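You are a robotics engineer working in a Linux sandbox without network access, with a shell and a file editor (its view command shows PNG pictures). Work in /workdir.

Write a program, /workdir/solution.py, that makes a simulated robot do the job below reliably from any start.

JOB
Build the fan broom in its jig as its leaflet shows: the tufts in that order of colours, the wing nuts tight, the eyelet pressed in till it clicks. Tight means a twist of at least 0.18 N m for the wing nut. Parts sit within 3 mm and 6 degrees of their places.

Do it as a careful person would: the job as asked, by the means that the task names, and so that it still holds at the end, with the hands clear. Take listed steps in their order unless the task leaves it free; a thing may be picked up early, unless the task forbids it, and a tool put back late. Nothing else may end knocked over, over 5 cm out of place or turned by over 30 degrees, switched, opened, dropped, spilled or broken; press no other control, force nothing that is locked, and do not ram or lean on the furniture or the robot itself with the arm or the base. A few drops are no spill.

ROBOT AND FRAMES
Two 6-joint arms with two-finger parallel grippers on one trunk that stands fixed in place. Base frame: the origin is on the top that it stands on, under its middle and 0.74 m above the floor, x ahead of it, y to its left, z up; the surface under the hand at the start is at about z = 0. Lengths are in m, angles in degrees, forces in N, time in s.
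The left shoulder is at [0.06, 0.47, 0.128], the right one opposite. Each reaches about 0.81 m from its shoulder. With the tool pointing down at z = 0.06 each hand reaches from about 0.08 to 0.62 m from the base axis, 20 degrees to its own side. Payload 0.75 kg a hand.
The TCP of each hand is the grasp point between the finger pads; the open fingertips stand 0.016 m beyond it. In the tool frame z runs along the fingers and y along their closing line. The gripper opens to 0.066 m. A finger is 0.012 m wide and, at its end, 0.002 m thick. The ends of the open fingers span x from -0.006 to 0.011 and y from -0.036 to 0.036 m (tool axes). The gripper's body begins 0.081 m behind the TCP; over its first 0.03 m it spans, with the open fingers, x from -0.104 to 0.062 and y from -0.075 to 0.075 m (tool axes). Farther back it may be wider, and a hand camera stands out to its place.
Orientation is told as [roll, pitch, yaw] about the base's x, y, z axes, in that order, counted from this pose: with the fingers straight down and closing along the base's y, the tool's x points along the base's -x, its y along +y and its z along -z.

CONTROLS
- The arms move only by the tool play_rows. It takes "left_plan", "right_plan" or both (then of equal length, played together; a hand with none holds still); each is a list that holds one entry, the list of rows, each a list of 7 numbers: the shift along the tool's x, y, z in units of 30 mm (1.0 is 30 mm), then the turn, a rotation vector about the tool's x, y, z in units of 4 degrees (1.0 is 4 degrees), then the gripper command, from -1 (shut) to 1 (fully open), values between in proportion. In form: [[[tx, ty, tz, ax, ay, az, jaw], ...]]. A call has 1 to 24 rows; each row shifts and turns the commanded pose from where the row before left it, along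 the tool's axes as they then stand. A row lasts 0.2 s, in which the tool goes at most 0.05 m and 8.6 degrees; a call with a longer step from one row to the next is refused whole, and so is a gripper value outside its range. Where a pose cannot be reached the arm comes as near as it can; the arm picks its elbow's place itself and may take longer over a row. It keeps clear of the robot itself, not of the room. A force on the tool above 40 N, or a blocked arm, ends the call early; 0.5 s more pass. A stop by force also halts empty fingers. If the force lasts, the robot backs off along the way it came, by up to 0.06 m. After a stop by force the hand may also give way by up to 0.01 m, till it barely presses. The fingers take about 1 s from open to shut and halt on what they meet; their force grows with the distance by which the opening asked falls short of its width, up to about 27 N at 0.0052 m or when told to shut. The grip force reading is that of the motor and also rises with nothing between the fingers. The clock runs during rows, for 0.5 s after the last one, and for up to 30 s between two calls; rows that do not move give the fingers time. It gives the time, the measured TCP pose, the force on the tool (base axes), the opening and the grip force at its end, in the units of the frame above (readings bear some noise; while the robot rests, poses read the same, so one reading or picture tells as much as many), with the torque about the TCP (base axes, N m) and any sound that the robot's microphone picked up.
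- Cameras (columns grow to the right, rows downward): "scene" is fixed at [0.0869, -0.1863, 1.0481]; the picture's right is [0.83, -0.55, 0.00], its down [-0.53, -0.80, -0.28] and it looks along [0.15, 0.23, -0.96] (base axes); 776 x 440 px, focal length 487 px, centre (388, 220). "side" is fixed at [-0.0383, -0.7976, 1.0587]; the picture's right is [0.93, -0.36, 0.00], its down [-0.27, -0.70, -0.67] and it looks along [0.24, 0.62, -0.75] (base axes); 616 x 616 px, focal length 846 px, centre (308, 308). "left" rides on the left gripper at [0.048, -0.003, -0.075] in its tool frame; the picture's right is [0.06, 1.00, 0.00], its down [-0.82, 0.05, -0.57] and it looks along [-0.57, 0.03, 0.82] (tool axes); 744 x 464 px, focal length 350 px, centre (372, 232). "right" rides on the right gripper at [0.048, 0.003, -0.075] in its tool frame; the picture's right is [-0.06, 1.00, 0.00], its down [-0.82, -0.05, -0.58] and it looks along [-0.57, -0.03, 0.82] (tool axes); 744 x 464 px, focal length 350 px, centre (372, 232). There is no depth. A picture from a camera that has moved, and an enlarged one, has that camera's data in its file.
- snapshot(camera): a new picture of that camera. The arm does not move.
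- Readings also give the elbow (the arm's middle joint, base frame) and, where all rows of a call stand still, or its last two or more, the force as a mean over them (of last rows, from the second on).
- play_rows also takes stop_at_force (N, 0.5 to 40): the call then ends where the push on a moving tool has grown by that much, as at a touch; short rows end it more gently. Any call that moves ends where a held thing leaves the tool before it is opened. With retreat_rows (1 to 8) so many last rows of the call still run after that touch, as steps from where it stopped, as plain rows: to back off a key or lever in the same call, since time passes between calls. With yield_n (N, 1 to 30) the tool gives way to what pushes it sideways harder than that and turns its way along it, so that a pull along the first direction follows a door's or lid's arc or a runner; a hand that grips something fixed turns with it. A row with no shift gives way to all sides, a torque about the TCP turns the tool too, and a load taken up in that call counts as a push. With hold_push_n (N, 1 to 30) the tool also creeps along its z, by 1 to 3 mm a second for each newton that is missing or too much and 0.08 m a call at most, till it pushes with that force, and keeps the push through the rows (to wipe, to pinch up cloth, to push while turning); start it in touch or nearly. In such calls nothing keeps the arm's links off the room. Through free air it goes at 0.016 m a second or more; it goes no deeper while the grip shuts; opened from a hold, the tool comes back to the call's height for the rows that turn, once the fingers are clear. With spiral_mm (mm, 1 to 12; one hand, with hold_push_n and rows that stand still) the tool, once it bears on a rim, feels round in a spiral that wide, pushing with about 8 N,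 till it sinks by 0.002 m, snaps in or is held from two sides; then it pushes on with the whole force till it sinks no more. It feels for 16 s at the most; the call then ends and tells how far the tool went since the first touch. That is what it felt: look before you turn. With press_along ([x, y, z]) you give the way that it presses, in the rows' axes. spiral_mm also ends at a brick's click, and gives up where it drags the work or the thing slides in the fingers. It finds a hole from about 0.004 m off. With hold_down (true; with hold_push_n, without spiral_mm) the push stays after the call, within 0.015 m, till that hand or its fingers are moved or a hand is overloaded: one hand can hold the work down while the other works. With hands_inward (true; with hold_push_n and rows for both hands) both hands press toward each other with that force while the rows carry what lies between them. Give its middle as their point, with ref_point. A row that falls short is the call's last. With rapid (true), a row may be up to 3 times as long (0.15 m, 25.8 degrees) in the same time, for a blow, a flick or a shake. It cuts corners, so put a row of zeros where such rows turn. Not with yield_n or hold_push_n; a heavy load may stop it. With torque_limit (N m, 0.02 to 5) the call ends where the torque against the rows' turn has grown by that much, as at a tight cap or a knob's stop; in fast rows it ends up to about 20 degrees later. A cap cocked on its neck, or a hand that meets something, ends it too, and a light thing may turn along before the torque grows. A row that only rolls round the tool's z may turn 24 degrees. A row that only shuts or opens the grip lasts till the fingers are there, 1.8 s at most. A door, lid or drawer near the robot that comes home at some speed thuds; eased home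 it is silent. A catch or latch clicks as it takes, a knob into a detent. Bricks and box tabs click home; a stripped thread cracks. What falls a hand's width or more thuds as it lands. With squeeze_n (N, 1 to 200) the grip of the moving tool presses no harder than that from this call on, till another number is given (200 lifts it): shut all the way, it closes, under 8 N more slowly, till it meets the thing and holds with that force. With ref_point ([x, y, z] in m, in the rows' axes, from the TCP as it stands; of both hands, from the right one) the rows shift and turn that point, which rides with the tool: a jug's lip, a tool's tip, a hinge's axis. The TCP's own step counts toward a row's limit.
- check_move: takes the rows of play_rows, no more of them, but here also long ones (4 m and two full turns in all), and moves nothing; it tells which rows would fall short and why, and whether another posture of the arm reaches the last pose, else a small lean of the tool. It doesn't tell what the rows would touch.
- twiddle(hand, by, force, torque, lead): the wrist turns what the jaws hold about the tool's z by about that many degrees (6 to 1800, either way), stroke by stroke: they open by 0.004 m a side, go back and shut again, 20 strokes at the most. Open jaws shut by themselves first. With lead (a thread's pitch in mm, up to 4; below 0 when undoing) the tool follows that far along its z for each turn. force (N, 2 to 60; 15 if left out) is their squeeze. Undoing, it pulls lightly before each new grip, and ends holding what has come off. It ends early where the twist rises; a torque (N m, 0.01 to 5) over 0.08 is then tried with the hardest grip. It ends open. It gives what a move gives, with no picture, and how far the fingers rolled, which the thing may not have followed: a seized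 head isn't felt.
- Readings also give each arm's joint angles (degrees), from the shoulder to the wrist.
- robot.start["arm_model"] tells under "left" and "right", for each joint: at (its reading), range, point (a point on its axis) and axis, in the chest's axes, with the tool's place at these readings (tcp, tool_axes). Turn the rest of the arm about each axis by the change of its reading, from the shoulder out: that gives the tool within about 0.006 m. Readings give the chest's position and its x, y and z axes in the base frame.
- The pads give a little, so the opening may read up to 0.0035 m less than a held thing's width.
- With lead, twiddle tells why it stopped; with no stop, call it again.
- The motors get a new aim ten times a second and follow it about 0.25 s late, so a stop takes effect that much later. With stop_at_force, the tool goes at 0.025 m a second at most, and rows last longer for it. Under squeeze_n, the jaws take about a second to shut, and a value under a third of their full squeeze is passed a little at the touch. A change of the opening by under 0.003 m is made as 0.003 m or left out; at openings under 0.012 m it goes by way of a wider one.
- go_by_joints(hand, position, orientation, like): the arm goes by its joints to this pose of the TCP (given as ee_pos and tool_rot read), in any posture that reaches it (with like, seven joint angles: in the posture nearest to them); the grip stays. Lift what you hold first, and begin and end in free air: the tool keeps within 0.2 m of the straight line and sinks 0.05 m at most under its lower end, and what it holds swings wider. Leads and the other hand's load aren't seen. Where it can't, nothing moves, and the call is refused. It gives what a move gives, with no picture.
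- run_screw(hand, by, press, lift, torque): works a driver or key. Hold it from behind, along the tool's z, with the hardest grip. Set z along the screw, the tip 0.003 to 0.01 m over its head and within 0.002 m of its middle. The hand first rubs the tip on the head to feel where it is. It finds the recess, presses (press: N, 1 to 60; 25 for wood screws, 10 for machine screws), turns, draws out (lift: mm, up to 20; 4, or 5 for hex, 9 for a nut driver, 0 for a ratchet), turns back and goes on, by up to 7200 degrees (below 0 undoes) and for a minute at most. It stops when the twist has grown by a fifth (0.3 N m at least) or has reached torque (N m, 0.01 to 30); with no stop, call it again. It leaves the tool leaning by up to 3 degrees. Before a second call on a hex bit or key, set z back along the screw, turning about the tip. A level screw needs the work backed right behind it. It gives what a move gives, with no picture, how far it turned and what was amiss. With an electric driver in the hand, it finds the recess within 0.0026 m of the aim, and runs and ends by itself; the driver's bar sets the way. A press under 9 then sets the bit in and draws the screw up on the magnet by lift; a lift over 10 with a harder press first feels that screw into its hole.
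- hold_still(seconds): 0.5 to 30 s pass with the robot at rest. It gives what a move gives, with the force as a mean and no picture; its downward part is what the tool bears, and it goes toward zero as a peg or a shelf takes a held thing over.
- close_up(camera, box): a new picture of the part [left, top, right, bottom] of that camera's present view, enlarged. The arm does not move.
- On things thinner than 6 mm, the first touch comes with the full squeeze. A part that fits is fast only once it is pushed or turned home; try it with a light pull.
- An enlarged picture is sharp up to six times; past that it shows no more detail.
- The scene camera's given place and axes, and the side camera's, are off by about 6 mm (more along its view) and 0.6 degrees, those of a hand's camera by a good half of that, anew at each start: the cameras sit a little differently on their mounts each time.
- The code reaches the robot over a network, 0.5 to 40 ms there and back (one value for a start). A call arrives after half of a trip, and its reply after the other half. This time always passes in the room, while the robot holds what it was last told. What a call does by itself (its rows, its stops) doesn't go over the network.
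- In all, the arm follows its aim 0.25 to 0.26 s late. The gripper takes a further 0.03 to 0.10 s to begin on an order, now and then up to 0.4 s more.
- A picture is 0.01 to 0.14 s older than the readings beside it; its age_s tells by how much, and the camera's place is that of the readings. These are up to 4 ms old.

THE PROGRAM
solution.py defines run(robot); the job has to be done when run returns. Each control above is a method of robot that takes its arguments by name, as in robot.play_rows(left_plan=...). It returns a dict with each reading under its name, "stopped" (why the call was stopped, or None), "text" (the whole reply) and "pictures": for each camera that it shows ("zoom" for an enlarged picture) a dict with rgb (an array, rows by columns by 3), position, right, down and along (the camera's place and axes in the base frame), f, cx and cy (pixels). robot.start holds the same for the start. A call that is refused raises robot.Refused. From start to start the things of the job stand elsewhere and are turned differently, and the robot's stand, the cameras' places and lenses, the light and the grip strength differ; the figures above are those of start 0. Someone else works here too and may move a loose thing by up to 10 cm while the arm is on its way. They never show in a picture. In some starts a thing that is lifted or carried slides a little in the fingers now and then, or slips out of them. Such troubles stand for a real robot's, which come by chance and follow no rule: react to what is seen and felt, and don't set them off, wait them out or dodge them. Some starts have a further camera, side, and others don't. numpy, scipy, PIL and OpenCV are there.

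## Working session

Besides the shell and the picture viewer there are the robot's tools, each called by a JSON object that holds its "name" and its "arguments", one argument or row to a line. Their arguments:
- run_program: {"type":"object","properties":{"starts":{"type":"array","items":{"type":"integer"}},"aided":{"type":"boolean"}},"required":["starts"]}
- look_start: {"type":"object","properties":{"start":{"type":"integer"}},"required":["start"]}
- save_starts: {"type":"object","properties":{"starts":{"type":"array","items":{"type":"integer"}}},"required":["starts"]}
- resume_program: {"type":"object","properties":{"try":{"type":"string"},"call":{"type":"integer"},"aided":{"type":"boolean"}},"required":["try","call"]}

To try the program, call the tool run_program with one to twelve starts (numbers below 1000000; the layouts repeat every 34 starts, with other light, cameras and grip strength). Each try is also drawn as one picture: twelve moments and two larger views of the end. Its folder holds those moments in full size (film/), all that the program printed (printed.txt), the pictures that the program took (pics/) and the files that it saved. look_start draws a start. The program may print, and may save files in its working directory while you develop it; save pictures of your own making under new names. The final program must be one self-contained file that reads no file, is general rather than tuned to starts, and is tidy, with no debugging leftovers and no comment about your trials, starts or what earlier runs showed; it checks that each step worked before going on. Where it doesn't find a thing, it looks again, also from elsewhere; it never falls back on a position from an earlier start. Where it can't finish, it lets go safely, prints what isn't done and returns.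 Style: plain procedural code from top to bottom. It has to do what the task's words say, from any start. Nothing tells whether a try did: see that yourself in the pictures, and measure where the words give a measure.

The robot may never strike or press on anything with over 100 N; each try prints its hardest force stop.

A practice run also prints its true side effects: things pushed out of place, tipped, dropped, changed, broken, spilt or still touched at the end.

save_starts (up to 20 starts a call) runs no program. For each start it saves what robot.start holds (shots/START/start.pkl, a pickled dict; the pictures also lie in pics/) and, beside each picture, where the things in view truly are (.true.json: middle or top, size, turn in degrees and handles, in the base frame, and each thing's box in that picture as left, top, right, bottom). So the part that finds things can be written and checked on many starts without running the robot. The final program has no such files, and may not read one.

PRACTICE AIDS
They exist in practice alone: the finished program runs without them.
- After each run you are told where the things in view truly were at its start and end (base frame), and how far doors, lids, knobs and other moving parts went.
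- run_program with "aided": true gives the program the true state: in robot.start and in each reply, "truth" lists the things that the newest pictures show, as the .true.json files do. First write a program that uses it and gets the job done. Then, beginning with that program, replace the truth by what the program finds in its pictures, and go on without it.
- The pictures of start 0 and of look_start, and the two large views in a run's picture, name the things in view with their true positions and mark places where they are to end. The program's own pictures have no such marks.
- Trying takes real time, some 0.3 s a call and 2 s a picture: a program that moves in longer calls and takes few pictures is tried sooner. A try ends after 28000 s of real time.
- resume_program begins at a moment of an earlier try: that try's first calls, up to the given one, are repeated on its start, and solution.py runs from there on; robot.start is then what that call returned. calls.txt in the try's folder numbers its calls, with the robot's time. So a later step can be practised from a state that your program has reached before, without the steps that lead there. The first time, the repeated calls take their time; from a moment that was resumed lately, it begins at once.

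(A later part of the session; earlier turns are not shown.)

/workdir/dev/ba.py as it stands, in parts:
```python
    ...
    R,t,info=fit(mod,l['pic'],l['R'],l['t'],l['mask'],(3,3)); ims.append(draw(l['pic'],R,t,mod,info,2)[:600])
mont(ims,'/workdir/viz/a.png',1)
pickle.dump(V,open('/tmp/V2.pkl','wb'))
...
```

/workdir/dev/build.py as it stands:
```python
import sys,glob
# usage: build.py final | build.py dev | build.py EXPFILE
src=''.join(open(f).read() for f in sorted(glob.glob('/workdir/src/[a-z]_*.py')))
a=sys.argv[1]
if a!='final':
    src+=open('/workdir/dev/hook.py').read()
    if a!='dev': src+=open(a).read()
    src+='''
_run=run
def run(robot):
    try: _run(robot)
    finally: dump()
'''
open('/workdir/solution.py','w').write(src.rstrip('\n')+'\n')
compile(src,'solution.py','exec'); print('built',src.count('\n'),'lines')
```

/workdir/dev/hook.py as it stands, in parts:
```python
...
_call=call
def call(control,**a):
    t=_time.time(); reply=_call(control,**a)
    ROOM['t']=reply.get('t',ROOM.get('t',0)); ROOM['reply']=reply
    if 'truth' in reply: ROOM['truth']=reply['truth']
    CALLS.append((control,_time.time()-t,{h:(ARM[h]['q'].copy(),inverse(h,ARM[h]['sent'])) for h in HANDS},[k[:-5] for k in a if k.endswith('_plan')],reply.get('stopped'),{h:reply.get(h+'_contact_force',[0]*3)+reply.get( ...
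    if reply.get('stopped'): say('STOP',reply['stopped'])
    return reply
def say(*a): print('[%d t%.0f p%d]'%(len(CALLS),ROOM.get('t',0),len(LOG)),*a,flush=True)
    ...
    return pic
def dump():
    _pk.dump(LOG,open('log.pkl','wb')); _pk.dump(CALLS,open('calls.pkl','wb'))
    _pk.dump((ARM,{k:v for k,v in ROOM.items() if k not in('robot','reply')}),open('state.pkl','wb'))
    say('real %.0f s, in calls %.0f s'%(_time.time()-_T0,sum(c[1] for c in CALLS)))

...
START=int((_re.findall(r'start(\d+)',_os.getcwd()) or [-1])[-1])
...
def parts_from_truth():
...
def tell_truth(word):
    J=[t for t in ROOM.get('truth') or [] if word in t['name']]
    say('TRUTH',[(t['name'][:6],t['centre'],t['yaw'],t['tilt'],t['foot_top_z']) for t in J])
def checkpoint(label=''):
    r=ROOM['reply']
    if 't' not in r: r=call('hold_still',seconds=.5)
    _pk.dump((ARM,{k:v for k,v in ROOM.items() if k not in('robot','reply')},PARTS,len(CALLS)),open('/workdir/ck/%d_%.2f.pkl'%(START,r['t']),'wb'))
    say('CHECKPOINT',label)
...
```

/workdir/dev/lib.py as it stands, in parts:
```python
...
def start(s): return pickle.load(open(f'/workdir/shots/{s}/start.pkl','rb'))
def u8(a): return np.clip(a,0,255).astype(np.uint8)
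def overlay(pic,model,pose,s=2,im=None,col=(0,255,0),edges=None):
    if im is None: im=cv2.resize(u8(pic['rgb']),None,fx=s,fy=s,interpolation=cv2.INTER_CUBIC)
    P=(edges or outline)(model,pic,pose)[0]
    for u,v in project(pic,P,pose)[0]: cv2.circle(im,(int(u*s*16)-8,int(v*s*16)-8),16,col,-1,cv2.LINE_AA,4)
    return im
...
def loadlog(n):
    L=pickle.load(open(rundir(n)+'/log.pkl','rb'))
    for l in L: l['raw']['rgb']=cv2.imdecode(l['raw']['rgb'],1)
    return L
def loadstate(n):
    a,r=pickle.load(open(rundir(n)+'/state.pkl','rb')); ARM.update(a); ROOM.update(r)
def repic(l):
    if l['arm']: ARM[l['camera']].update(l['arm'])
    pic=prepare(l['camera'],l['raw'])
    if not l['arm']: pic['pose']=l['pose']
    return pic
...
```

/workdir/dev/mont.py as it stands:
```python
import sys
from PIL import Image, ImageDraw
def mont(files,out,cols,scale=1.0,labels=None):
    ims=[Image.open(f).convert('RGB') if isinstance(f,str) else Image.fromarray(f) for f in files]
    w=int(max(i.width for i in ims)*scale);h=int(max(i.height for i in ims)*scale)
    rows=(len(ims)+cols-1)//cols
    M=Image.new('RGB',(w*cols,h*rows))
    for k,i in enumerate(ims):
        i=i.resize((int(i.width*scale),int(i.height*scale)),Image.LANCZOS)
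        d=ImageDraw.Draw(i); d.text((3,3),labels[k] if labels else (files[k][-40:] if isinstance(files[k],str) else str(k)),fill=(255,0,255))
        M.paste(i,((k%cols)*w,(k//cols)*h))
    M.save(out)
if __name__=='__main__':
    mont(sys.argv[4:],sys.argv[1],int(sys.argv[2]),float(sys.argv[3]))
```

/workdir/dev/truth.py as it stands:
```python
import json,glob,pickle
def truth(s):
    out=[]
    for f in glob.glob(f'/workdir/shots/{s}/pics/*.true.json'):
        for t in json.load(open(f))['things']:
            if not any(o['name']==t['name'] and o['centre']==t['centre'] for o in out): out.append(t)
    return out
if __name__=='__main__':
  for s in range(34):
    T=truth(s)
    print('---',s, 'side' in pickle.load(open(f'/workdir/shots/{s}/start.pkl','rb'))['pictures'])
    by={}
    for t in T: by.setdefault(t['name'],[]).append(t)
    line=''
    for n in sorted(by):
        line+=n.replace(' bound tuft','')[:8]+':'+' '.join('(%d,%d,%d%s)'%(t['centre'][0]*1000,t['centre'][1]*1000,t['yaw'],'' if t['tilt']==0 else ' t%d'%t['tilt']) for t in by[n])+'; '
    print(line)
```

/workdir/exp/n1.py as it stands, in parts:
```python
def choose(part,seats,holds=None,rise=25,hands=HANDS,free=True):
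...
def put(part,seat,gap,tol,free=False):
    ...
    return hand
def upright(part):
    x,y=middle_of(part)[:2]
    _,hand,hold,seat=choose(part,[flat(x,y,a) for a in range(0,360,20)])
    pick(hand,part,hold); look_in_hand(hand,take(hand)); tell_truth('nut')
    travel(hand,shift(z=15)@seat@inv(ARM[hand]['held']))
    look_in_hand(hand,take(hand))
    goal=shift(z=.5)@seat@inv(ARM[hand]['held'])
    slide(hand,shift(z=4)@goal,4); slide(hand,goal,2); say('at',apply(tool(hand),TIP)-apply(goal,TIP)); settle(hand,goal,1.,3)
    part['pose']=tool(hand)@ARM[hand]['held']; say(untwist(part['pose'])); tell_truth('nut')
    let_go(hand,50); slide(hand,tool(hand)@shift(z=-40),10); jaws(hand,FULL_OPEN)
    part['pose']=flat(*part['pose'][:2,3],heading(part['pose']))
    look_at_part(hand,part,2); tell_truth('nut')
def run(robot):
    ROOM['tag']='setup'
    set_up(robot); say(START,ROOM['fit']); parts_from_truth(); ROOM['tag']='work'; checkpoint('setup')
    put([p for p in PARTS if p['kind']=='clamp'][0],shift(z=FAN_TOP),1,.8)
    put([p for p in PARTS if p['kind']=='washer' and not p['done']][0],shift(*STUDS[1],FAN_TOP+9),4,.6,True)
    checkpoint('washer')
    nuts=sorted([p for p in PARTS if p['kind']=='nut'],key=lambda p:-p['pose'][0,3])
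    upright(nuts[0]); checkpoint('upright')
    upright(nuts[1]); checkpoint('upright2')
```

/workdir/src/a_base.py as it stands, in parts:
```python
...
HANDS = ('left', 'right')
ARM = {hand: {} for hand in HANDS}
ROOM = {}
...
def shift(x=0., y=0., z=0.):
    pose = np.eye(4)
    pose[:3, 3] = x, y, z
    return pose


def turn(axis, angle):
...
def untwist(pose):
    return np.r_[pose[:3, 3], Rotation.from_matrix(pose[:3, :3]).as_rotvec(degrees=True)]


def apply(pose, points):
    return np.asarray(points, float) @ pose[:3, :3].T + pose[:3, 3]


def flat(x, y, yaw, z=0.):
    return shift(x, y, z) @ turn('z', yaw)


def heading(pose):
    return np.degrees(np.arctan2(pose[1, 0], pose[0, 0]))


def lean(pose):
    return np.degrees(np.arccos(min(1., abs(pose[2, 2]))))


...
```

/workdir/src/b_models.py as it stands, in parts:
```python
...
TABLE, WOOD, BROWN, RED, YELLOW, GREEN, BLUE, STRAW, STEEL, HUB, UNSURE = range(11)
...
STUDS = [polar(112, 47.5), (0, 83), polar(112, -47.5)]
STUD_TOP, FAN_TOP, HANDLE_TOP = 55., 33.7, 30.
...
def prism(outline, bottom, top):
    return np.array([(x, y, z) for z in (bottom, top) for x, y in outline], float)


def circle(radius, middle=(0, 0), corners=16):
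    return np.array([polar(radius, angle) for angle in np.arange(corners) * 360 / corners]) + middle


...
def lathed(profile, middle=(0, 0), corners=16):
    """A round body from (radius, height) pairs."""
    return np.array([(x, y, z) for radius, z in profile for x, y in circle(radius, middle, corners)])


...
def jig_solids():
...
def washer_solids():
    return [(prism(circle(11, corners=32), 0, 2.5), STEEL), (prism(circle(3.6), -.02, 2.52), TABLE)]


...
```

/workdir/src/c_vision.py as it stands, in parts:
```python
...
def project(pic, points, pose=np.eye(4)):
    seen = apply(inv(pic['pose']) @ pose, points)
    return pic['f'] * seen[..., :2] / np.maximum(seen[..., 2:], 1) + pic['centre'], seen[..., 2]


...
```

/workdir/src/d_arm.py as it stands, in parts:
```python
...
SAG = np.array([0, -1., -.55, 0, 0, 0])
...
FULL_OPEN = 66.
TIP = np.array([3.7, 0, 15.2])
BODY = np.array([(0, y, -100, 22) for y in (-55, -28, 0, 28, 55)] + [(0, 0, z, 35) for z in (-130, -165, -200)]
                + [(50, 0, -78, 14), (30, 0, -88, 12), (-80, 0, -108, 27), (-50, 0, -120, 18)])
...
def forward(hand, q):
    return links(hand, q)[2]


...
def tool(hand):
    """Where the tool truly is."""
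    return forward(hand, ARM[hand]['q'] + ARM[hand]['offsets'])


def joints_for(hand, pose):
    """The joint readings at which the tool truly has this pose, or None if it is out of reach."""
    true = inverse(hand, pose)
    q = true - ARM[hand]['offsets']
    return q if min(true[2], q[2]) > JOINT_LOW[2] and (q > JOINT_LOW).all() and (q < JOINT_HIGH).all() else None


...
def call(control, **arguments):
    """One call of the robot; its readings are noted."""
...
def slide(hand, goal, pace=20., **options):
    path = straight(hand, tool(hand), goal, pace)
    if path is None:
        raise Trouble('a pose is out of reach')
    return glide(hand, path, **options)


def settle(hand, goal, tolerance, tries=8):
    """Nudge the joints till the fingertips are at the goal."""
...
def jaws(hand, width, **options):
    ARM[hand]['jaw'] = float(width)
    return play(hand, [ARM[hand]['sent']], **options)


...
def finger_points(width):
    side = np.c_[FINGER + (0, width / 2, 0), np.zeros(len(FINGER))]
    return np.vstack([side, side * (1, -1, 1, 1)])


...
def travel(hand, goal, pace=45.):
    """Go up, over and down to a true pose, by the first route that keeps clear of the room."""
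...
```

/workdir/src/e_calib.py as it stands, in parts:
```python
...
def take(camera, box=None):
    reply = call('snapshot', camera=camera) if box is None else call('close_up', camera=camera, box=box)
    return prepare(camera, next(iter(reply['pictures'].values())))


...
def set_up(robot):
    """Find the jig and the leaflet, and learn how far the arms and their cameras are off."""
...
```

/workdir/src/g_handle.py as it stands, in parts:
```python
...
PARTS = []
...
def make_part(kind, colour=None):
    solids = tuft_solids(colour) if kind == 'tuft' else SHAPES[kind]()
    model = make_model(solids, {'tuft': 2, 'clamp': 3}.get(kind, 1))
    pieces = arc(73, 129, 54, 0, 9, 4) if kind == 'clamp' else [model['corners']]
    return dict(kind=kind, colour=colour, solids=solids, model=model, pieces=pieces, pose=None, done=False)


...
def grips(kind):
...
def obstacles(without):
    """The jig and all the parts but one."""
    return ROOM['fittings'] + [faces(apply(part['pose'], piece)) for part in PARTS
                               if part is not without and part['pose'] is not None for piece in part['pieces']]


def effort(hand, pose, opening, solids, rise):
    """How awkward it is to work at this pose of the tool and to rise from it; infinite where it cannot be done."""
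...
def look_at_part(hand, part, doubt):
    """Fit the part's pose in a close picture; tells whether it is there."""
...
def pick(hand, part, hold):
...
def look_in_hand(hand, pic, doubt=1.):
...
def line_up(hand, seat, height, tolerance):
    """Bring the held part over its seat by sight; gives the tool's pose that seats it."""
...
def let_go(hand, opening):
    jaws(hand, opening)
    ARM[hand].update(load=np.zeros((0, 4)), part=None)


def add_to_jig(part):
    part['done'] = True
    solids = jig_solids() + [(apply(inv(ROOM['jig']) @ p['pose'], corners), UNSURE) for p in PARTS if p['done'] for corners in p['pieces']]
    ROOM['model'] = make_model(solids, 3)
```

{"name": "run_program", "arguments": {
  "starts": [11],
  "aided": true
}}

```text
start 11: the program crashed; ended at 128 s after 105 calls; force stops 0; side effects: none; picture: runs/019_start11/film.png
truly, at the start (base frame, m): green bound tuft middle [0.284, 0.243, 0.007], turned -90.0 degrees; red bound tuft middle [0.392, 0.189, 0.007], turned 132.0 degrees; yellow bound tuft middle [0.171, 0.286, 0.007], turned -92.0 degrees; blue bound tuft middle [0.057, 0.175, 0.007], turned 54.0 degrees; yellow bound tuft middle [0.578, 0.338, 0.007], turned 6.0 degrees; red bound tuft middle [0.226, 0.267, 0.007], turned -89.0 degrees; green bound tuft middle [0.187, -0.144, 0.007], turned 93.0 degrees; clamp bar middle [0.271, -0.377, 0.005], turned 177.0 degrees; washer middle [0.46, -0.205, 0.013], turned -90.0 degrees; washer middle [0.463, -0.249, 0.013], turned -93.0 degrees; washer middle [0.462, -0.3, 0.013], turned -94.0 degrees; wing nut middle [0.209, 0.089, 0.007], turned 138.0 degrees; wing nut middle [0.366, -0.279, 0.007], turned 173.0 degrees; wing nut middle [0.12, -0.267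, 0.007], turned -101.0 degrees; hanging eyelet middle [0.401, -0.428, 0.011], turned -120.0 degrees; broom stock middle [0.335, -0.125, 0.033], turned -90.0 degrees
truly, at the end (base frame, m): green bound tuft middle [0.284, 0.243, 0.007], turned -90.0 degrees; red bound tuft middle [0.392, 0.189, 0.007], turned 132.0 degrees; yellow bound tuft middle [0.171, 0.286, 0.007], turned -92.0 degrees; blue bound tuft middle [0.057, 0.175, 0.007], turned 54.0 degrees; yellow bound tuft middle [0.578, 0.338, 0.007], turned 6.0 degrees; red bound tuft middle [0.226, 0.267, 0.007], turned -89.0 degrees; green bound tuft middle [0.187, -0.144, 0.007], turned 93.0 degrees; clamp bar middle [0.336, -0.054, 0.038], turned -90.0 degrees; washer middle [0.335, -0.055, 0.053], turned 151.0 degrees; washer middle [0.463, -0.249, 0.013], turned -93.0 degrees; washer middle [0.462, -0.3, 0.013], turned -94.0 degrees; wing nut middle [0.209, 0.089, 0.007], turned 138.0 degrees; wing nut middle [0.366, -0.279, 0.007], turned 173.0 degrees; wing nut middle [0.12, -0.267, 0.007], turned -101.0 degrees; hanging eyelet middle [0.401, -0.428, 0.011], turned -120.0 degrees; broom stock middle [0.335, -0.125, 0.033], turned -90.0 degrees
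t93 p19] look clamp 0.77 112 [ 0.61  0.2  -0.64  0.21 -1.4   0.02]
[73 t93 p19] TRUTH [('clamp ', [0.336, -0.054, 0.038], -90.0, 0, [0.034, 0.043])]
[73 t93 p19] choose washer (np.float64(2.747108821477987), 'right') (np.float64(0.0), np.float64(0.0))
[75 t99 p20] look washer 0.73 68 [ 0.76 -0.35 -0.39  0.31 -0.04  0.15]
[77 t100 p21] look washer 0.80 74 [ 0.1   0.09 -0.21 -0.04 -0.1  -0.46]
[78 t102 p21] down [1.3  0.72 0.55]
[81 t104 p21] settled [ 0.03  0.21 -0.45]
[82 t105 p21] shut 20.299999999999997 33.6 [-0.04  0.01  0.35]
[84 t106 p22] in hand 0.86 60 [-0.96 -0.14  1.09  0.22  3.37 -0.01] sp [0.39 0.1  0.76 1.05 1.14 1.45]
[87 t113 p23] in hand 0.73 44 [ 0.61  0.1  -0.02 -0.67 -4.73  0.02] sp [0.42 0.1  0.84 1.18 1.41 1.46]
[87 t113 p23] jig 0.50 61 [-0.02  1.68 -0.53 -0.45  0.01 -0.14] sp [0.26 0.19 0.25 0.08 0.19 0.13]
[87 t113 p23] miss [-0.6   0.59  7.6   4.05  2.31 -0.08]
[93 t117 p24] in hand 0.73 43 [-0.08 -0.08  0.23 -0.18 -0.37 -0.  ] sp [0.43 0.11 0.86 1.19 1.43 1.46]
[93 t117 p24] jig 0.48 63 [ 0.08  1.35  0.03 -0.46  0.28 -0.12] sp [0.28 0.19 0.12 0.08 0.14 0.14]
[93 t117 p24] miss [-0.45 -0.39 -0.8   0.59  0.47 -0.  ]
[94 t118 p24] desc 9.5 [-0.55  0.69  0.38] [-4.5, -6.6, 1.9]
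[95 t119 p24] desc 5.5 [0.51 1.59 3.89] [0.8, 1.3, 11.8]
[96 t120 p24] desc 4 [0.52 1.72 5.39] [-1.3, -1.8, 10.0]
[99 t122 p24] at [0.62 1.91 5.39]
[100 t122 p25] in hand 0.85 33 [ 0.43 -0.27 -0.48  0.09 -3.84  0.09] sp [0.45 0.13 0.88 1.36 1.8  1.48]
[104 t126 p26] look washer 0.27 22 [ 1.7  -2.1   0.3  -0.2  -0.44  0.55]
[104 t126 p26] TRUTH [('washer', [0.335, -0.055, 0.053], 151.0, 58, [0.039, 0.066]), ('washer', [0.463, -0.249, 0.013], -93.0, 0, [0.012, 0.015]), ('washer', [0.462, -0.3, 0.013], -94.0, 0, [0.012, 0.015])]
[105 t128 p26] CHECKPOINT washer
[105 t128 p26] choose nut (inf,) None
[105 t128 p26] real 118 s, in calls 111 s
Traceback (most recent call last):
  File "solution.py", line 1160, in run
    try: _run(robot)
         ~~~~^^^^^^^
  File "solution.py", line 1155, in run
    upright(nuts[0]); checkpoint('upright')
    ~~~~~~~^^^^^^^^^
  File "solution.py", line 1138, in upright
    _,hand,hold,seat=choose(part,[flat(x,y,a) for a in range(0,360,20)])
    ^^^^^^^^^^^^^^^^
ValueError: not enough values to unpack (expected 4, got 1)
```

```bash
cd /workdir; cat > /tmp/t.py <<'E'
exec(open('/workdir/dev/lib.py').read())
L=loadlog((19,11)); loadstate((19,11))
ims=[]
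W=make_part('washer')
for i in (22,23,24,25):
    l=L[i]; pic=repic(l); print(i,l['note'].keys(), l['raw']['f'])
    im=cv2.resize(u8(pic['rgb']),None,fx=4,fy=4,interpolation=cv2.INTER_CUBIC)
    if 'held' in l['note']: im=overlay(pic,W['model'],l['note']['held'][2],4,im)
    J=l['note'].get('jig',ROOM['jig'])
    for z in (55,43):
      for p in project(pic,prism(circle(2 if z==55 else 3,STUDS[1],8),z,z),J)[0]: cv2.circle(im,(int(p[0]*4),int(p[1]*4)),2,(255,0,0),-1)
    c=project(pic,np.array([0,83,55.]),J)[0]*4
    x,y=int(np.clip(c[0]-300,0,im.shape[1]-600)),int(np.clip(c[1]-250,0,im.shape[0]-500)); ims.append(im[y:y+500,x:x+600])
cv2.imwrite('/workdir/viz/a.png',np.vstack([np.hstack(ims[:2]),np.hstack(ims[2:])])[...,::-1])
E
python3 /tmp/t.py; head -40 runs/019_start11/printed.txt
```

```text
22 dict_keys(['held', 'jig']) 350.0
23 dict_keys(['held', 'jig']) 350.0
24 dict_keys(['held']) 350.0
25 dict_keys([]) 1399.8
[31 t56 p12] 11 [ 336.02 -139.8     0.08   -0.98    0.04   -0.23    1.88    0.9    -0.83   -0.7    -0.09    0.21    1.56   -0.27   -2.83]
[31 t56 p12] CHECKPOINT setup
[31 t56 p12] choose clamp (np.float64(1.5149796088320977), 'right') (np.float64(0.0), np.float64(0.0))
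[33 t60 p13] look clamp 0.80 115 [-0.19  0.88 -0.08  0.15  0.09  0.14]
[39 t64 p14] look clamp 0.82 118 [ 0.18  0.16 -0.03 -0.09  0.15  0.05]
[40 t65 p14] down [1.9  0.89 1.74]
[46 t70 p14] settled [ 0.68 -0.03  0.41]
[47 t71 p14] shut 55.4 33.1 [ 0.27 -0.26  0.2 ]
[49 t72 p15] in hand 0.79 93 [ 0.1   0.18 -0.03  0.11 -0.09 -0.12] sp [0.21 0.06 0.17 0.35 0.1  0.11]
[51 t76 p16] in hand 0.78 91 [-0.08 -0.01  0.07  0.08  0.06  0.01] sp [0.3  0.07 0.18 0.36 0.11 0.13]
[51 t76 p16] jig 0.84 100 [-0.11 -0.34  0.19 -0.14  0.06  0.01] sp [0.28 0.86 0.4  0.23 0.13 0.16]
[51 t76 p16] miss [-0.07  0.67  6.94  0.06 -0.05 -0.1 ]
[60 t82 p17] in hand 0.72 84 [-0.08 -0.03 -0.08 -0.22  0.01  0.08] sp [0.43 0.07 0.19 0.41 0.12 0.19]
[60 t82 p17] jig 0.75 80 [-0.08 -0.5   0.14 -0.11  0.12 -0.03] sp [0.34 0.98 0.46 0.26 0.15 0.19]
[60 t82 p17] miss [ 0.25  0.01  0.51  0.26  0.08 -0.17]
[61 t84 p17] desc 18.5 [1.33 0.45 1.56] [1.1, 0.8, 5.0]
[62 t85 p17] desc 14.5 [0.69 0.63 0.39] [0.9, 1.6, 3.4]
[63 t86 p17] desc 10.5 [0.59 0.32 0.69] [2.0, 0.6, 3.2]
[64 t87 p17] desc 6.5 [0.2  0.   0.69] [1.5, 1.1, 3.5]
[65 t88 p17] desc 2.5 [0.68 0.27 1.51] [0.8, 1.1, 3.1]
[66 t89 p17] desc 1 [0.74 1.42 2.01] [2.5, 5.4, 2.2]
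[68 t90 p17] at [0.64 0.46 1.18]
[69 t90 p18] in hand 0.77 90 [ 0.07  0.01 -0.03  0.03  1.45 -0.07] sp [0.21 0.07 0.18 0.33 0.1  0.11]
[73 t93 p19] look clamp 0.77 112 [ 0.61  0.2  -0.64  0.21 -1.4   0.02]
[73 t93 p19] TRUTH [('clamp ', [0.336, -0.054, 0.038], -90.0, 0, [0.034, 0.043])]
[73 t93 p19] choose washer (np.float64(2.747108821477987), 'right') (np.float64(0.0), np.float64(0.0))
[75 t99 p20] look washer 0.73 68 [ 0.76 -0.35 -0.39  0.31 -0.04  0.15]
[77 t100 p21] look washer 0.80 74 [ 0.1   0.09 -0.21 -0.04 -0.1  -0.46]
[78 t102 p21] down [1.3  0.72 0.55]
[81 t104 p21] settled [ 0.03  0.21 -0.45]
[82 t105 p21] shut 20.299999999999997 33.6 [-0.04  0.01  0.35]
[84 t106 p22] in hand 0.86 60 [-0.96 -0.14  1.09  0.22  3.37 -0.01] sp [0.39 0.1  0.76 1.05 1.14 1.45]
[87 t113 p23] in hand 0.73 44 [ 0.61  0.1  -0.02 -0.67 -4.73  0.02] sp [0.42 0.1  0.84 1.18 1.41 1.46]
[87 t113 p23] jig 0.50 61 [-0.02  1.68 -0.53 -0.45  0.01 -0.14] sp [0.26 0.19 0.25 0.08 0.19 0.13]
[87 t113 p23] miss [-0.6   0.59  7.6   4.05  2.31 -0.08]
[93 t117 p24] in hand 0.73 43 [-0.08 -0.08  0.23 -0.18 -0.37 -0.  ] sp [0.43 0.11 0.86 1.19 1.43 1.46]
[93 t117 p24] jig 0.48 63 [ 0.08  1.35  0.03 -0.46  0.28 -0.12] sp [0.28 0.19 0.12 0.08 0.14 0.14]
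[93 t117 p24] miss [-0.45 -0.39 -0.8   0.59  0.47 -0.  ]
[94 t118 p24] desc 9.5 [-0.55  0.69  0.38] [-4.5, -6.6, 1.9]
[95 t119 p24] desc 5.5 [0.51 1.59 3.89] [0.8, 1.3, 11.8]
```

View /workdir/viz/a.png

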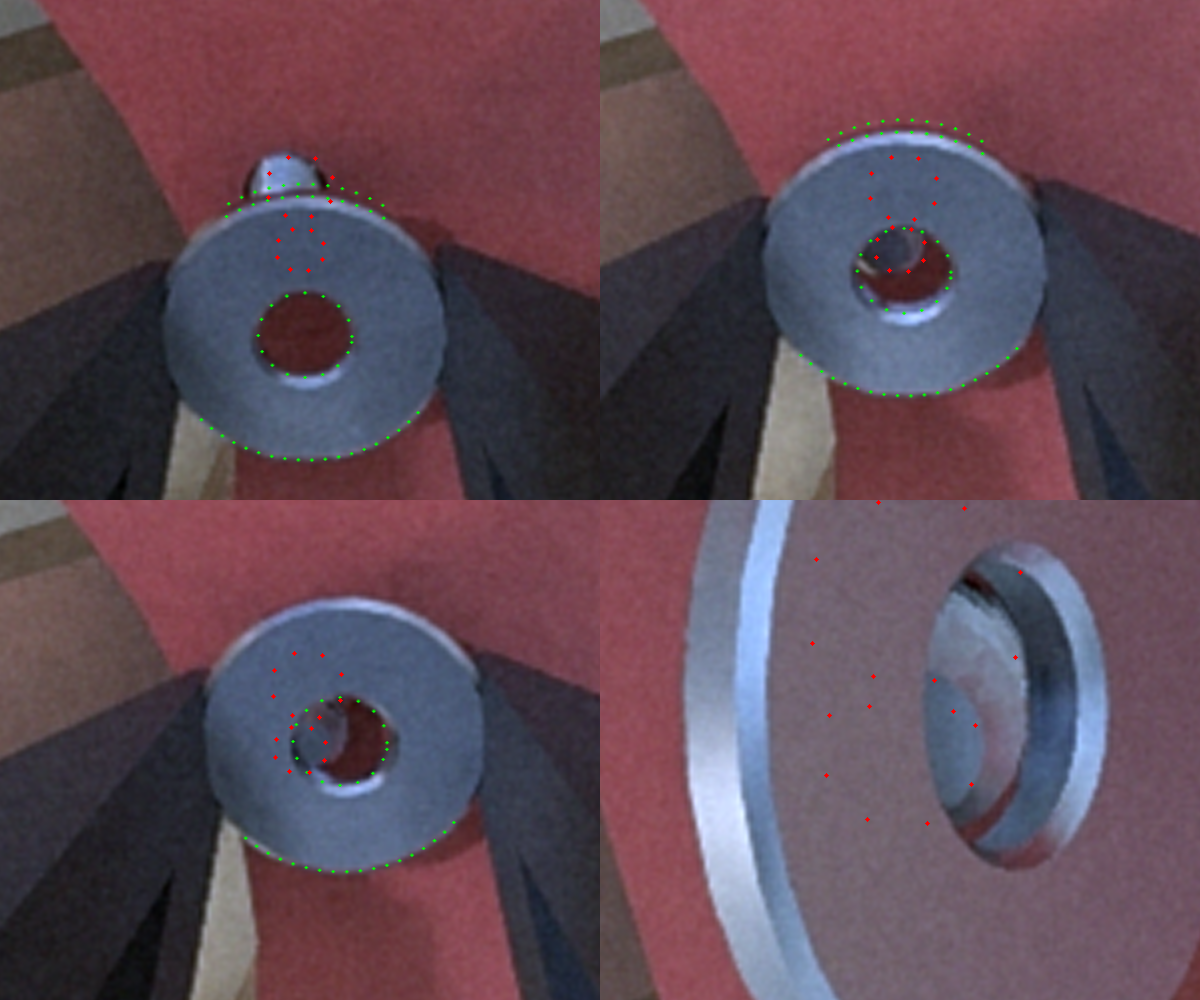

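```bash
cd /workdir; cat > /tmp/t.py <<'E'
exec(open('/workdir/dev/lib.py').read())
L=loadlog((19,11)); loadstate((19,11))
a,r,P,n=pickle.load(open(sorted(glob.glob('/workdir/ck/11_12*'))[-1],'rb'))
cl=[p for p in P if p['kind']=='clamp'][0]
print(untwist(inv(ROOM['jig'])@cl['pose']))
l=L[22]; pic=repic(l)
im=overlay(pic,ROOM['model'],l['note']['jig'],2)
im=overlay(pic,ROOM['model'],ROOM['jig'],2,im,(255,255,0))
im=overlay(pic,cl['model'],ROOM['jig']@shift(z=FAN_TOP),2,im,(0,255,255))
cv2.imwrite('/workdir/viz/a.png',im[...,::-1])
E
python3 /tmp/t.py
```

```text
[ 0.55 -0.29 33.12  0.06  0.18  0.06]
```

View /workdir/viz/a.png

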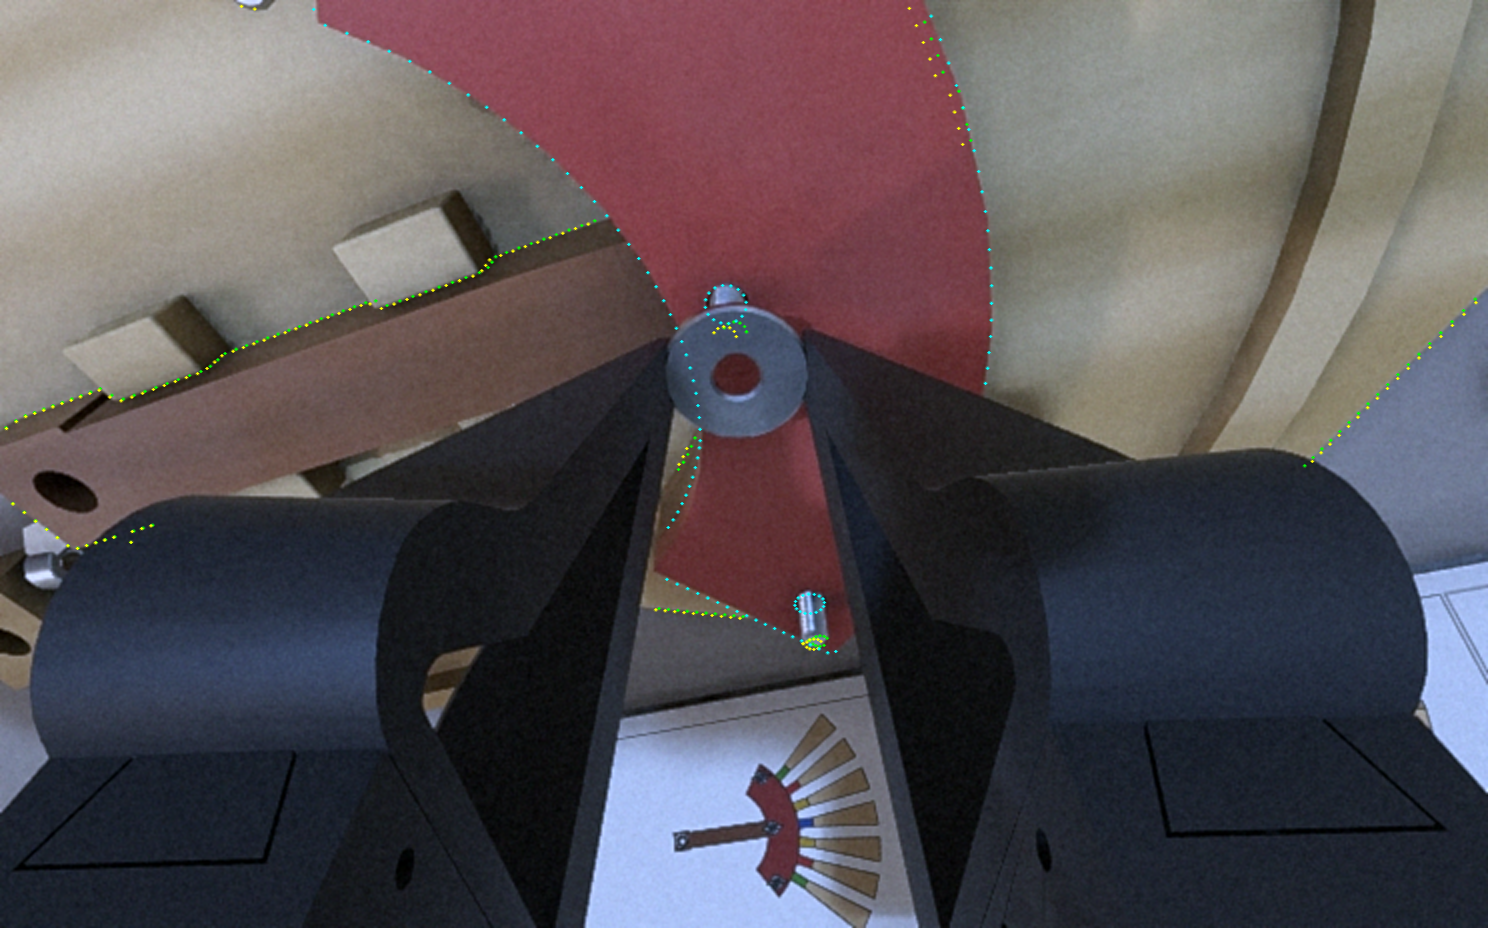

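```bash
cd /workdir; python3 - <<'E'
def sub(f,a,b):
    s=open(f).read(); assert a in s,(f,a); open(f,'w').write(s.replace(a,b))
sub('dev/hook.py',"""    t=_time.time(); reply=_call(control,**a)
""","""    moment(); t=_time.time(); reply=_call(control,**a)
    ROOM['after']={h:(ARM[h]['sent'],ARM[h]['jaw']) for h in HANDS}
""")
sub('dev/hook.py',"def dump():\n","""MOMENTS={}
def moment():
    arms={h:dict(ARM[h]) for h in HANDS}
    for h,(s,j) in ROOM.get('after',{}).items(): arms[h].update(sent=s,jaw=j)
    idx={h:[i for i,p in enumerate(PARTS) if p is arms[h].get('part')] for h in HANDS}
    MOMENTS['%.2f'%ROOM.get('t',0)]=(arms,{k:v for k,v in ROOM.items() if k not in('robot','reply','truth')},[dict(p) for p in PARTS],len(CALLS),idx)
def dump():
    moment(); _pk.dump(MOMENTS,open('moments.pkl','wb'))
""")
s=open('dev/hook.py').read()
s=s[:s.index('def checkpoint')]+'''def checkpoint(label=''): say('CHECKPOINT',label)
def restore(robot,run=None):
    if not robot.start.get('t',0)>0: return False
    import glob
    for f in sorted(glob.glob('/workdir/runs/%s_start%d/moments.pkl'%('%03d'%run if run else '*',START)))[::-1]:
        M=_pk.load(open(f,'rb')); k=min(M,key=lambda k:abs(float(k)-robot.start['t']))
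        if abs(float(k)-robot.start['t'])<.06: break
    else: raise Exception('no moment %s'%robot.start['t'])
    a,r,p,n,idx=M[k]
    ARM.update(a); ROOM.update(r,robot=robot,reply=robot.start); PARTS[:]=p; CALLS[:]=[('x',0,None,[],None)]*n
    for h in HANDS: ARM[h]['part']=PARTS[idx[h][0]] if idx[h] else None
    say('restored from',f); return True
'''
open('dev/hook.py','w').write(s)
sub('src/g_handle.py',"""    solids = jig_solids() + [(apply(inv(ROOM['jig']) @ p['pose'], corners), UNSURE) for p in PARTS if p['done'] for corners in p['pieces']]
""","""    solids = jig_solids()
    for other in (other for other in PARTS if other['done']):
        pose = inv(ROOM['jig']) @ other['pose']
        if other['kind'] == 'clamp':
            solids += [(apply(shift(z=FAN_TOP), corners), material) for corners, material in other['solids']]
        else:
            solids += [(apply(pose, corners), UNSURE) for corners, _ in other['solids']]
""")
sub('src/b_models.py',"(prism(circle(11, corners=32), 0, 2.5), STEEL), (prism(circle(3.6), -.02, 2.52), TABLE)]","(lathed([(10.5, 0), (11, .5), (11, 2), (10.5, 2.5)], corners=32), STEEL), (prism(circle(3.8), -.02, 2.52), TABLE)]")
E
cat > /tmp/t.py <<'E'
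exec(open('/workdir/dev/lib.py').read())
loadstate((19,11))
a,r,P,n=pickle.load(open(sorted(glob.glob('/workdir/ck/11_12*'))[-1],'rb'))
p=[p for p in P if p['kind']=='nut'][1]; PARTS[:]=P
print(untwist(p['pose']))
sol=obstacles(p)
for hold in grips('nut'):
    T=p['pose']@hold['pose']
    if T[2,2]<-.3: print('%.0f %.0f'%(lean(T),T[2,0]*90), effort('right',T,hold['opening'],sol,20), joints_for('right',T) is not None, apply(T,finger_points(50)[:,:3])[:,2].min().round(1), (apply(T,BODY[:,:3])[:,2]-BODY[:,3]).min().round(1),' up:',min(effort('right',flat(*p['pose'][:2,3],a)@hold['pose'],44,sol,20) for a in range(0,360,20)))
E
python3 /tmp/t.py
```

```text
[ 364.78 -288.93    6.75    7.56  123.66  123.66]
70 -85 inf True 1.0 -19.9  up: 1.633185665365535
65 -82 inf True 0.9 -11.1  up: 2.245235946566324
60 -78 inf True 0.9 -2.2  up: 3.004344433512025
55 -74 inf True 0.9 6.6  up: 4.1699379475444625
50 -69 inf True 0.9 15.3  up: 5.547334014453632
45 -64 inf True 1.0 23.8  up: inf
40 -58 inf True 1.2 32.1  up: inf
35 -52 inf True 1.4 40.1  up: inf
30 -45 inf True 1.6 47.7  up: inf
25 -38 4.943945514901246 True 1.9 54.9  up: inf
20 -31 2.90568296053385 True 2.2 61.7  up: inf
15 -23 1.9608279826000417 True 2.5 67.9  up: inf
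10 -16 1.368879548428215 True 2.9 73.5  up: inf
5 -8 0.9910076903401422 True 3.3 78.6  up: inf
0 -0 0.9018557414446914 True 3.7 83.0  up: inf
5 8 1.0130317379579927 True 3.3 86.6  up: inf
10 16 1.3390862514508088 True 2.9 83.6  up: inf
15 23 2.0899201466150368 True 2.5 74.2  up: inf
20 31 4.966021922412295 True 2.2 64.1  up: inf
25 38 inf True 1.9 53.3  up: inf
30 45 inf True 1.7 42.0  up: inf
35 52 inf True 1.4 30.2  up: inf
40 58 inf True 1.2 18.0  up: inf
45 64 inf True 1.1 5.6  up: inf
45 -64 inf True 1.0 23.8  up: inf
40 -58 inf True 1.2 32.1  up: inf
35 -52 inf True 1.4 40.1  up: inf
30 -45 inf True 1.6 47.7  up: inf
25 -38 5.557442240479499 True 1.9 54.9  up: inf
20 -31 2.677029098208651 True 2.2 61.7  up: inf
15 -23 1.6589136056201808 True 2.5 67.9  up: inf
10 -16 1.0790568060565258 True 2.9 73.5  up: inf
5 -8 0.7542743513818692 True 3.3 78.6  up: inf
0 -0 0.795997033735376 True 3.7 83.0  up: inf
5 8 1.0315868435771653 True 3.3 86.6  up: inf
10 16 1.601377870095346 True 2.9 83.6  up: inf
15 23 3.429681664794388 True 2.5 74.2  up: inf
20 31 inf True 2.2 64.1  up: inf
25 38 inf True 1.9 53.3  up: inf
30 45 inf True 1.7 42.0  up: inf
35 52 inf True 1.4 30.2  up: inf
40 58 inf True 1.2 18.0  up: inf
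45 64 inf True 1.1 5.6  up: inf
50 69 inf True 1.0 -7.1  up: 5.237674158525181
55 74 inf True 1.0 -19.9  up: 4.105976864985563
60 78 inf True 0.9 -32.6  up: 3.201641803294903
65 82 inf True -0.9 -45.3  up: 2.4352650726243565
70 85 inf True -4.9 -57.8  up: 1.8029402642500987
```

```bash
cd /workdir; python3 - <<'E'
s=open('exp/n1.py').read()
common=s[:s.index('def upright')]
common+='''
def upright(part,spots):
    best=(np.inf,); sol=obstacles(part)
    for hand in HANDS:
        for hold in grips('nut'):
            a=effort(hand,part['pose']@hold['pose'],hold['opening'],sol,20)
            if a==np.inf: continue
            for tip in range(-20,21,5):
                for x,y in spots:
                    for yaw in range(0,360,30):
                        seat=flat(x,y,yaw,6.75*np.sin(np.radians(abs(tip))))@turn('x',tip)
                        if (seat@hold['pose'])[2,2]>-.45: continue
                        c=a+(tip/8)**2
                        if c<best[0]:
                            c+=effort(hand,seat@hold['pose'],44,sol,20)
                            if c<best[0]: best=(c,hand,hold,seat,tip)
    _,hand,hold,seat,tip=best
    say('upright',best[:2],tip,lean(part['pose']@hold['pose']),lean(seat@hold['pose']),(seat@hold['pose'])[2,0],seat[:3,3])
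    pick(hand,part,hold); look_in_hand(hand,take(hand)); tell_truth('nut')
    travel(hand,shift(z=15)@seat@inv(ARM[hand]['held']))
    look_in_hand(hand,take(hand))
    goal=shift(z=.5)@seat@inv(ARM[hand]['held'])
    slide(hand,shift(z=4)@goal,4); slide(hand,goal,2); say('at',apply(tool(hand),TIP)-apply(goal,TIP)); settle(hand,goal,1.,3)
    part['pose']=tool(hand)@ARM[hand]['held']; say(untwist(part['pose'])); take(hand); tell_truth('nut')
    let_go(hand,50); slide(hand,tool(hand)@shift(z=-40),10); jaws(hand,FULL_OPEN)
    part['pose']=flat(*part['pose'][:2,3],heading(part['pose']))
    look_at_part(hand,part,2); tell_truth('nut')
def reading(hand): 
    r=ROOM['reply']; return 'F',r[hand+'_contact_force'],'T',r[hand+'_ft_torque'],'w',r[hand+'_gripper_width'],r[hand+'_finger_force']
def raw(hand,rows,**o):
    r=call('play_rows',**{hand+'_plan':[[list(map(float,x)) for x in rows]]},**o); ARM[hand]['sent']=forward(hand,ARM[hand]['q']+SAG); return r
def text(r): say([l for l in r['text'].split('\\n') if not any(k in l for k in('left_','elbow','chest','joint','truth'))])
'''
open('exp/common.py','w').write(common)
open('exp/n2.py','w').write(common+'''
def run(robot):
    ROOM['tag']='setup'
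    set_up(robot); say(START,ROOM['fit']); parts_from_truth(); ROOM['tag']='work'; checkpoint('setup')
    put([p for p in PARTS if p['kind']=='clamp'][0],shift(z=FAN_TOP),1,.8)
    part=[p for p in PARTS if p['kind']=='washer' and not p['done']][0]; seat=shift(*STUDS[1],FAN_TOP+9); e=12.3
    _,hand,hold,s=choose(part,[shift(z=4)@ROOM['jig']@seat@turn('z',a) for a in range(0,360,30)])
    pick(hand,part,hold); look_in_hand(hand,take(hand))
    travel(hand,shift(z=e+4)@s@inv(ARM[hand]['held']))
    goal=line_up(hand,seat,e+2.5,.6); ROOM['goal']=goal; checkpoint('washer lined up')
    slide(hand,shift(1.5,2,e+1.5)@goal,2); say('off',apply(tool(hand),TIP)-apply(goal,TIP))
    r=raw(hand,[[0,0,0,0,0,0,-1]]*4,hold_push_n=5,spiral_mm=4); text(r); say('after',apply(tool(hand),TIP)-apply(goal,TIP))
    look_in_hand(hand,take(hand)); tell_truth('washer')
    let_go(hand,30); slide(hand,tool(hand)@shift(z=-45),10); jaws(hand,FULL_OPEN)
    part['pose']=goal@ARM[hand]['held']; look_at_part(hand,part,2); add_to_jig(part); tell_truth('washer')
    nuts=sorted([p for p in PARTS if p['kind']=='nut'],key=lambda p:-p['pose'][0,3])
    upright(nuts[0],[(x,y) for x in (220,300,380) for y in (-350,-420,-500)]); checkpoint('upright')
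''')
E
python3 dev/build.py exp/n2.py
```

```text
built 1206 lines
```

{"name": "run_program", "arguments": {
  "starts": [11],
  "aided": true
}}

```text
start 11: the program ran to its end; ended at 166 s after 123 calls; force stops 0; side effects: none; picture: runs/020_start11/film.png
truly, at the start (base frame, m): green bound tuft middle [0.284, 0.243, 0.007], turned -90.0 degrees; red bound tuft middle [0.392, 0.189, 0.007], turned 132.0 degrees; yellow bound tuft middle [0.171, 0.286, 0.007], turned -92.0 degrees; blue bound tuft middle [0.057, 0.175, 0.007], turned 54.0 degrees; yellow bound tuft middle [0.578, 0.338, 0.007], turned 6.0 degrees; red bound tuft middle [0.226, 0.267, 0.007], turned -89.0 degrees; green bound tuft middle [0.187, -0.144, 0.007], turned 93.0 degrees; clamp bar middle [0.271, -0.377, 0.005], turned 177.0 degrees; washer middle [0.46, -0.205, 0.013], turned -90.0 degrees; washer middle [0.463, -0.249, 0.013], turned -93.0 degrees; washer middle [0.462, -0.3, 0.013], turned -94.0 degrees; wing nut middle [0.209, 0.089, 0.007], turned 138.0 degrees; wing nut middle [0.366, -0.279, 0.007], turned 173.0 degrees; wing nut middle [0.12, -0.267, 0.007], turned -101.0 degrees; hanging eyelet middle [0.401, -0.428, 0.011], turned -120.0 degrees; broom stock middle [0.335, -0.125, 0.033], turned -90.0 degrees
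truly, at the end (base frame, m): green bound tuft middle [0.284, 0.243, 0.007], turned -90.0 degrees; red bound tuft middle [0.392, 0.189, 0.007], turned 132.0 degrees; yellow bound tuft middle [0.171, 0.286, 0.007], turned -92.0 degrees; blue bound tuft middle [0.057, 0.175, 0.007], turned 54.0 degrees; yellow bound tuft middle [0.578, 0.338, 0.007], turned 6.0 degrees; red bound tuft middle [0.226, 0.267, 0.007], turned -89.0 degrees; green bound tuft middle [0.187, -0.144, 0.007], turned 93.0 degrees; clamp bar middle [0.335, -0.053, 0.038], turned -90.0 degrees; washer middle [0.348, -0.06, 0.044], turned 169.0 degrees; washer middle [0.463, -0.249, 0.013], turned -93.0 degrees; washer middle [0.462, -0.3, 0.013], turned -94.0 degrees; wing nut middle [0.209, 0.089, 0.007], turned 138.0 degrees; wing nut middle [0.221, -0.503, 0.01], turned 180.0 degrees; wing nut middle [0.12, -0.267, 0.007], turned -101.0 degrees; hanging eyelet middle [0.401, -0.428, 0.011], turned -120.0 degrees; top flange middle [0.325, -0.74, 0.009], turned -90.0 degrees
8]', 'right_contact_force: [-4.0, -5.5, -1.0]', 'right_mean force: [0.45, -0.9, 7.64]', 'right_ft_torque: [0.21, -0.14, -0.01]', 'right_gripper_width: 0.0191', 'right_finger_force: 33.1', 'the right tool went since the first touch: [0.0063, -0.0054, -0.0065]', 'stopped in row 4 (right hand): it sank and bears again, or is held from two sides; the commanded pose is now the measured one']
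[91 t133 p24] after [10.96 -0.71  5.26]
[92 t133 p25] in hand 0.40 21 [ 0.71 -0.15  0.33  0.19  6.32 -0.02] sp [0.42 0.15 0.86 1.38 2.09 1.49]
[92 t133 p25] TRUTH [('washer', [0.346, -0.058, 0.051], 170.0, 30, [0.043, 0.058]), ('washer', [0.463, -0.249, 0.013], -93.0, 0, [0.012, 0.015]), ('washer', [0.462, -0.3, 0.013], -94.0, 0, [0.012, 0.015])]
[96 t137 p26] look washer 0.21 16 [-0.78  1.11 -0.29  0.27  0.   -0.19]
[96 t137 p26] TRUTH [('washer', [0.348, -0.06, 0.044], 169.0, 0, [0.043, 0.045]), ('washer', [0.463, -0.249, 0.013], -93.0, 0, [0.012, 0.015]), ('washer', [0.462, -0.3, 0.013], -94.0, 0, [0.012, 0.015])]
[96 t137 p26] upright (np.float64(17.399915451801682), 'right') 20 25.000000000000004 44.999999999999986 0.7071067811865475 [ 220.   -500.      2.31]
[99 t144 p27] look nut 0.56 118 [0.27 0.46 0.52 0.14 0.5  0.34]
[101 t145 p28] look nut 0.50 111 [-0.02  0.2   0.23 -0.05  0.39 -0.35]
[102 t146 p28] down [ 1.25  0.87 -0.37]
[108 t151 p28] settled [0.72 0.22 0.26]
[109 t152 p28] shut 34.3 33.4 [0.51 0.23 0.27]
[111 t153 p29] in hand 0.84 137 [ 0.23  0.07  0.03 -0.4  -1.13 -0.07] sp [0.3  0.09 0.53 0.72 0.52 0.33]
[111 t153 p29] TRUTH [('wing n', [0.209, 0.089, 0.007], 138.0, 90, [0.0, 0.014]), ('wing n', [0.367, -0.279, 0.026], 174.0, 90, [0.019, 0.033]), ('wing n', [0.12, -0.267, 0.007], -101.0, 90, [0.0, 0.014])]
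[113 t158 p30] in hand 0.80 131 [-0.3  -0.07  0.33  0.06  0.16 -0.35] sp [0.32 0.09 0.53 0.65 0.6  0.39]
[115 t160 p30] at [ 1.16 -3.25 -0.14]
[118 t162 p30] [ 221.12 -502.12    3.76   -0.57   32.26  177.03]
[119 t162 p31] TRUTH [('wing n', [0.209, 0.089, 0.007], 138.0, 90, [0.0, 0.014]), ('wing n', [0.221, -0.498, 0.012], 179.0, 20, [0.001, 0.024]), ('wing n', [0.12, -0.267, 0.007], -101.0, 90, [0.0, 0.014])]
[123 t166 p32] look nut 0.63 136 [-0.3  -1.94  0.35  0.   -0.07 -0.01]
[123 t166 p32] TRUTH [('wing n', [0.209, 0.089, 0.007], 138.0, 90, [0.0, 0.014]), ('wing n', [0.221, -0.503, 0.01], 180.0, 0, [0.0, 0.02]), ('wing n', [0.12, -0.267, 0.007], -101.0, 90, [0.0, 0.014])]
[123 t166 p32] CHECKPOINT upright
[123 t166 p32] real 168 s, in calls 161 s
```

```bash
cd /workdir; sed -n 22,42p runs/020_start11/printed.txt | cut -c1-900
```

```text
[62 t85 p17] at [ 0.1  -0.6  -1.25]
[63 t85 p18] in hand 0.79 93 [-0.1   0.05  0.14  0.1  -0.03 -0.04] sp [0.25 0.06 0.17 0.33 0.1  0.12]
[67 t89 p19] look clamp 0.80 114 [ 0.05 -0.8  -0.4   0.22  0.17 -0.17]
[67 t89 p19] TRUTH [('clamp ', [0.335, -0.055, 0.038], -90.0, 0, [0.034, 0.043])]
[67 t89 p19] choose washer (np.float64(2.6773484304193604), 'right') (np.float64(0.0), np.float64(0.0))
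[69 t95 p20] look washer 0.80 64 [ 0.42  0.19  0.01 -3.   -0.89 -1.66]
[71 t96 p21] look washer 0.86 68 [ 0.2  -0.14  0.03 -0.35  0.1  -0.5 ]
[72 t98 p21] down [ 0.3   0.42 -1.65]
[77 t101 p21] settled [0.49 0.42 0.35]
[78 t102 p21] shut 20.299999999999997 33.4 [0.29 0.32 0.25]
[80 t104 p22] in hand 0.79 41 [-0.78 -0.2   0.9   0.41  3.91 -0.05] sp [0.42 0.13 0.84 1.14 1.35 1.46]
[82 t109 p23] in hand 0.72 39 [ 0.82  0.19 -0.41 -0.32 -4.85 -0.04] sp [0.35 0.1  0.78 1.22 1.62 1.46]
[82 t109 p23] jig 0.86 163 [ 0.14 -0.62 -0.03 -0.03  0.17 -0.01] sp [0.14 0.08 0.15 0.05 0.1  0.09]
[82 t109 p23] miss [-3.05 -1.    6.41  4.71  1.55 -0.06]
[89 t114 p24] in hand 0.87 47 [ 0.02  0.01  0.01 -0.26  0.48  0.01] sp [0.36 0.1  0.76 1.15 1.54 1.45]
[89 t114 p24] jig 0.79 148 [ 0.01 -0.76  0.19  0.03  0.1   0.  ] sp [0.16 0.09 0.15 0.05 0.1  0.09]
[89 t114 p24] miss [-0.36 -0.04 -0.18 -0.45  0.16  0.  ]
[89 t114 p24] CHECKPOINT washer lined up
[90 t115 p24] off [ 2.75  2.13 13.58]
[91 t133 p24] STOP stopped in row 4 (right hand): it sank and bears again, or is held from two sides; the commanded pose is now the measured one
[91 t133 p24] ['t: 132.8', 'right_ee_pos: [0.3497, -0.0569, 0.0626]', 'right_tool_rot: [-0.5, -1.0, 13.8]', 'right_contact_force: [-4.0, -5.5, -1.0]', 'right_mean force: [0.45, -0.9, 7.64]', 'right_ft_torque: [0.21, -0.14, -0.01]', 'right_gripper_width: 0.0191', 'right_finger_force: 33.1', 'the right tool went since the first touch: [0.0063, -0.0054, -0.0065]', 'stopped in row 4 (right hand): it sank and bears again, or is held from two sides; the commanded pose is now the measured one']
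```

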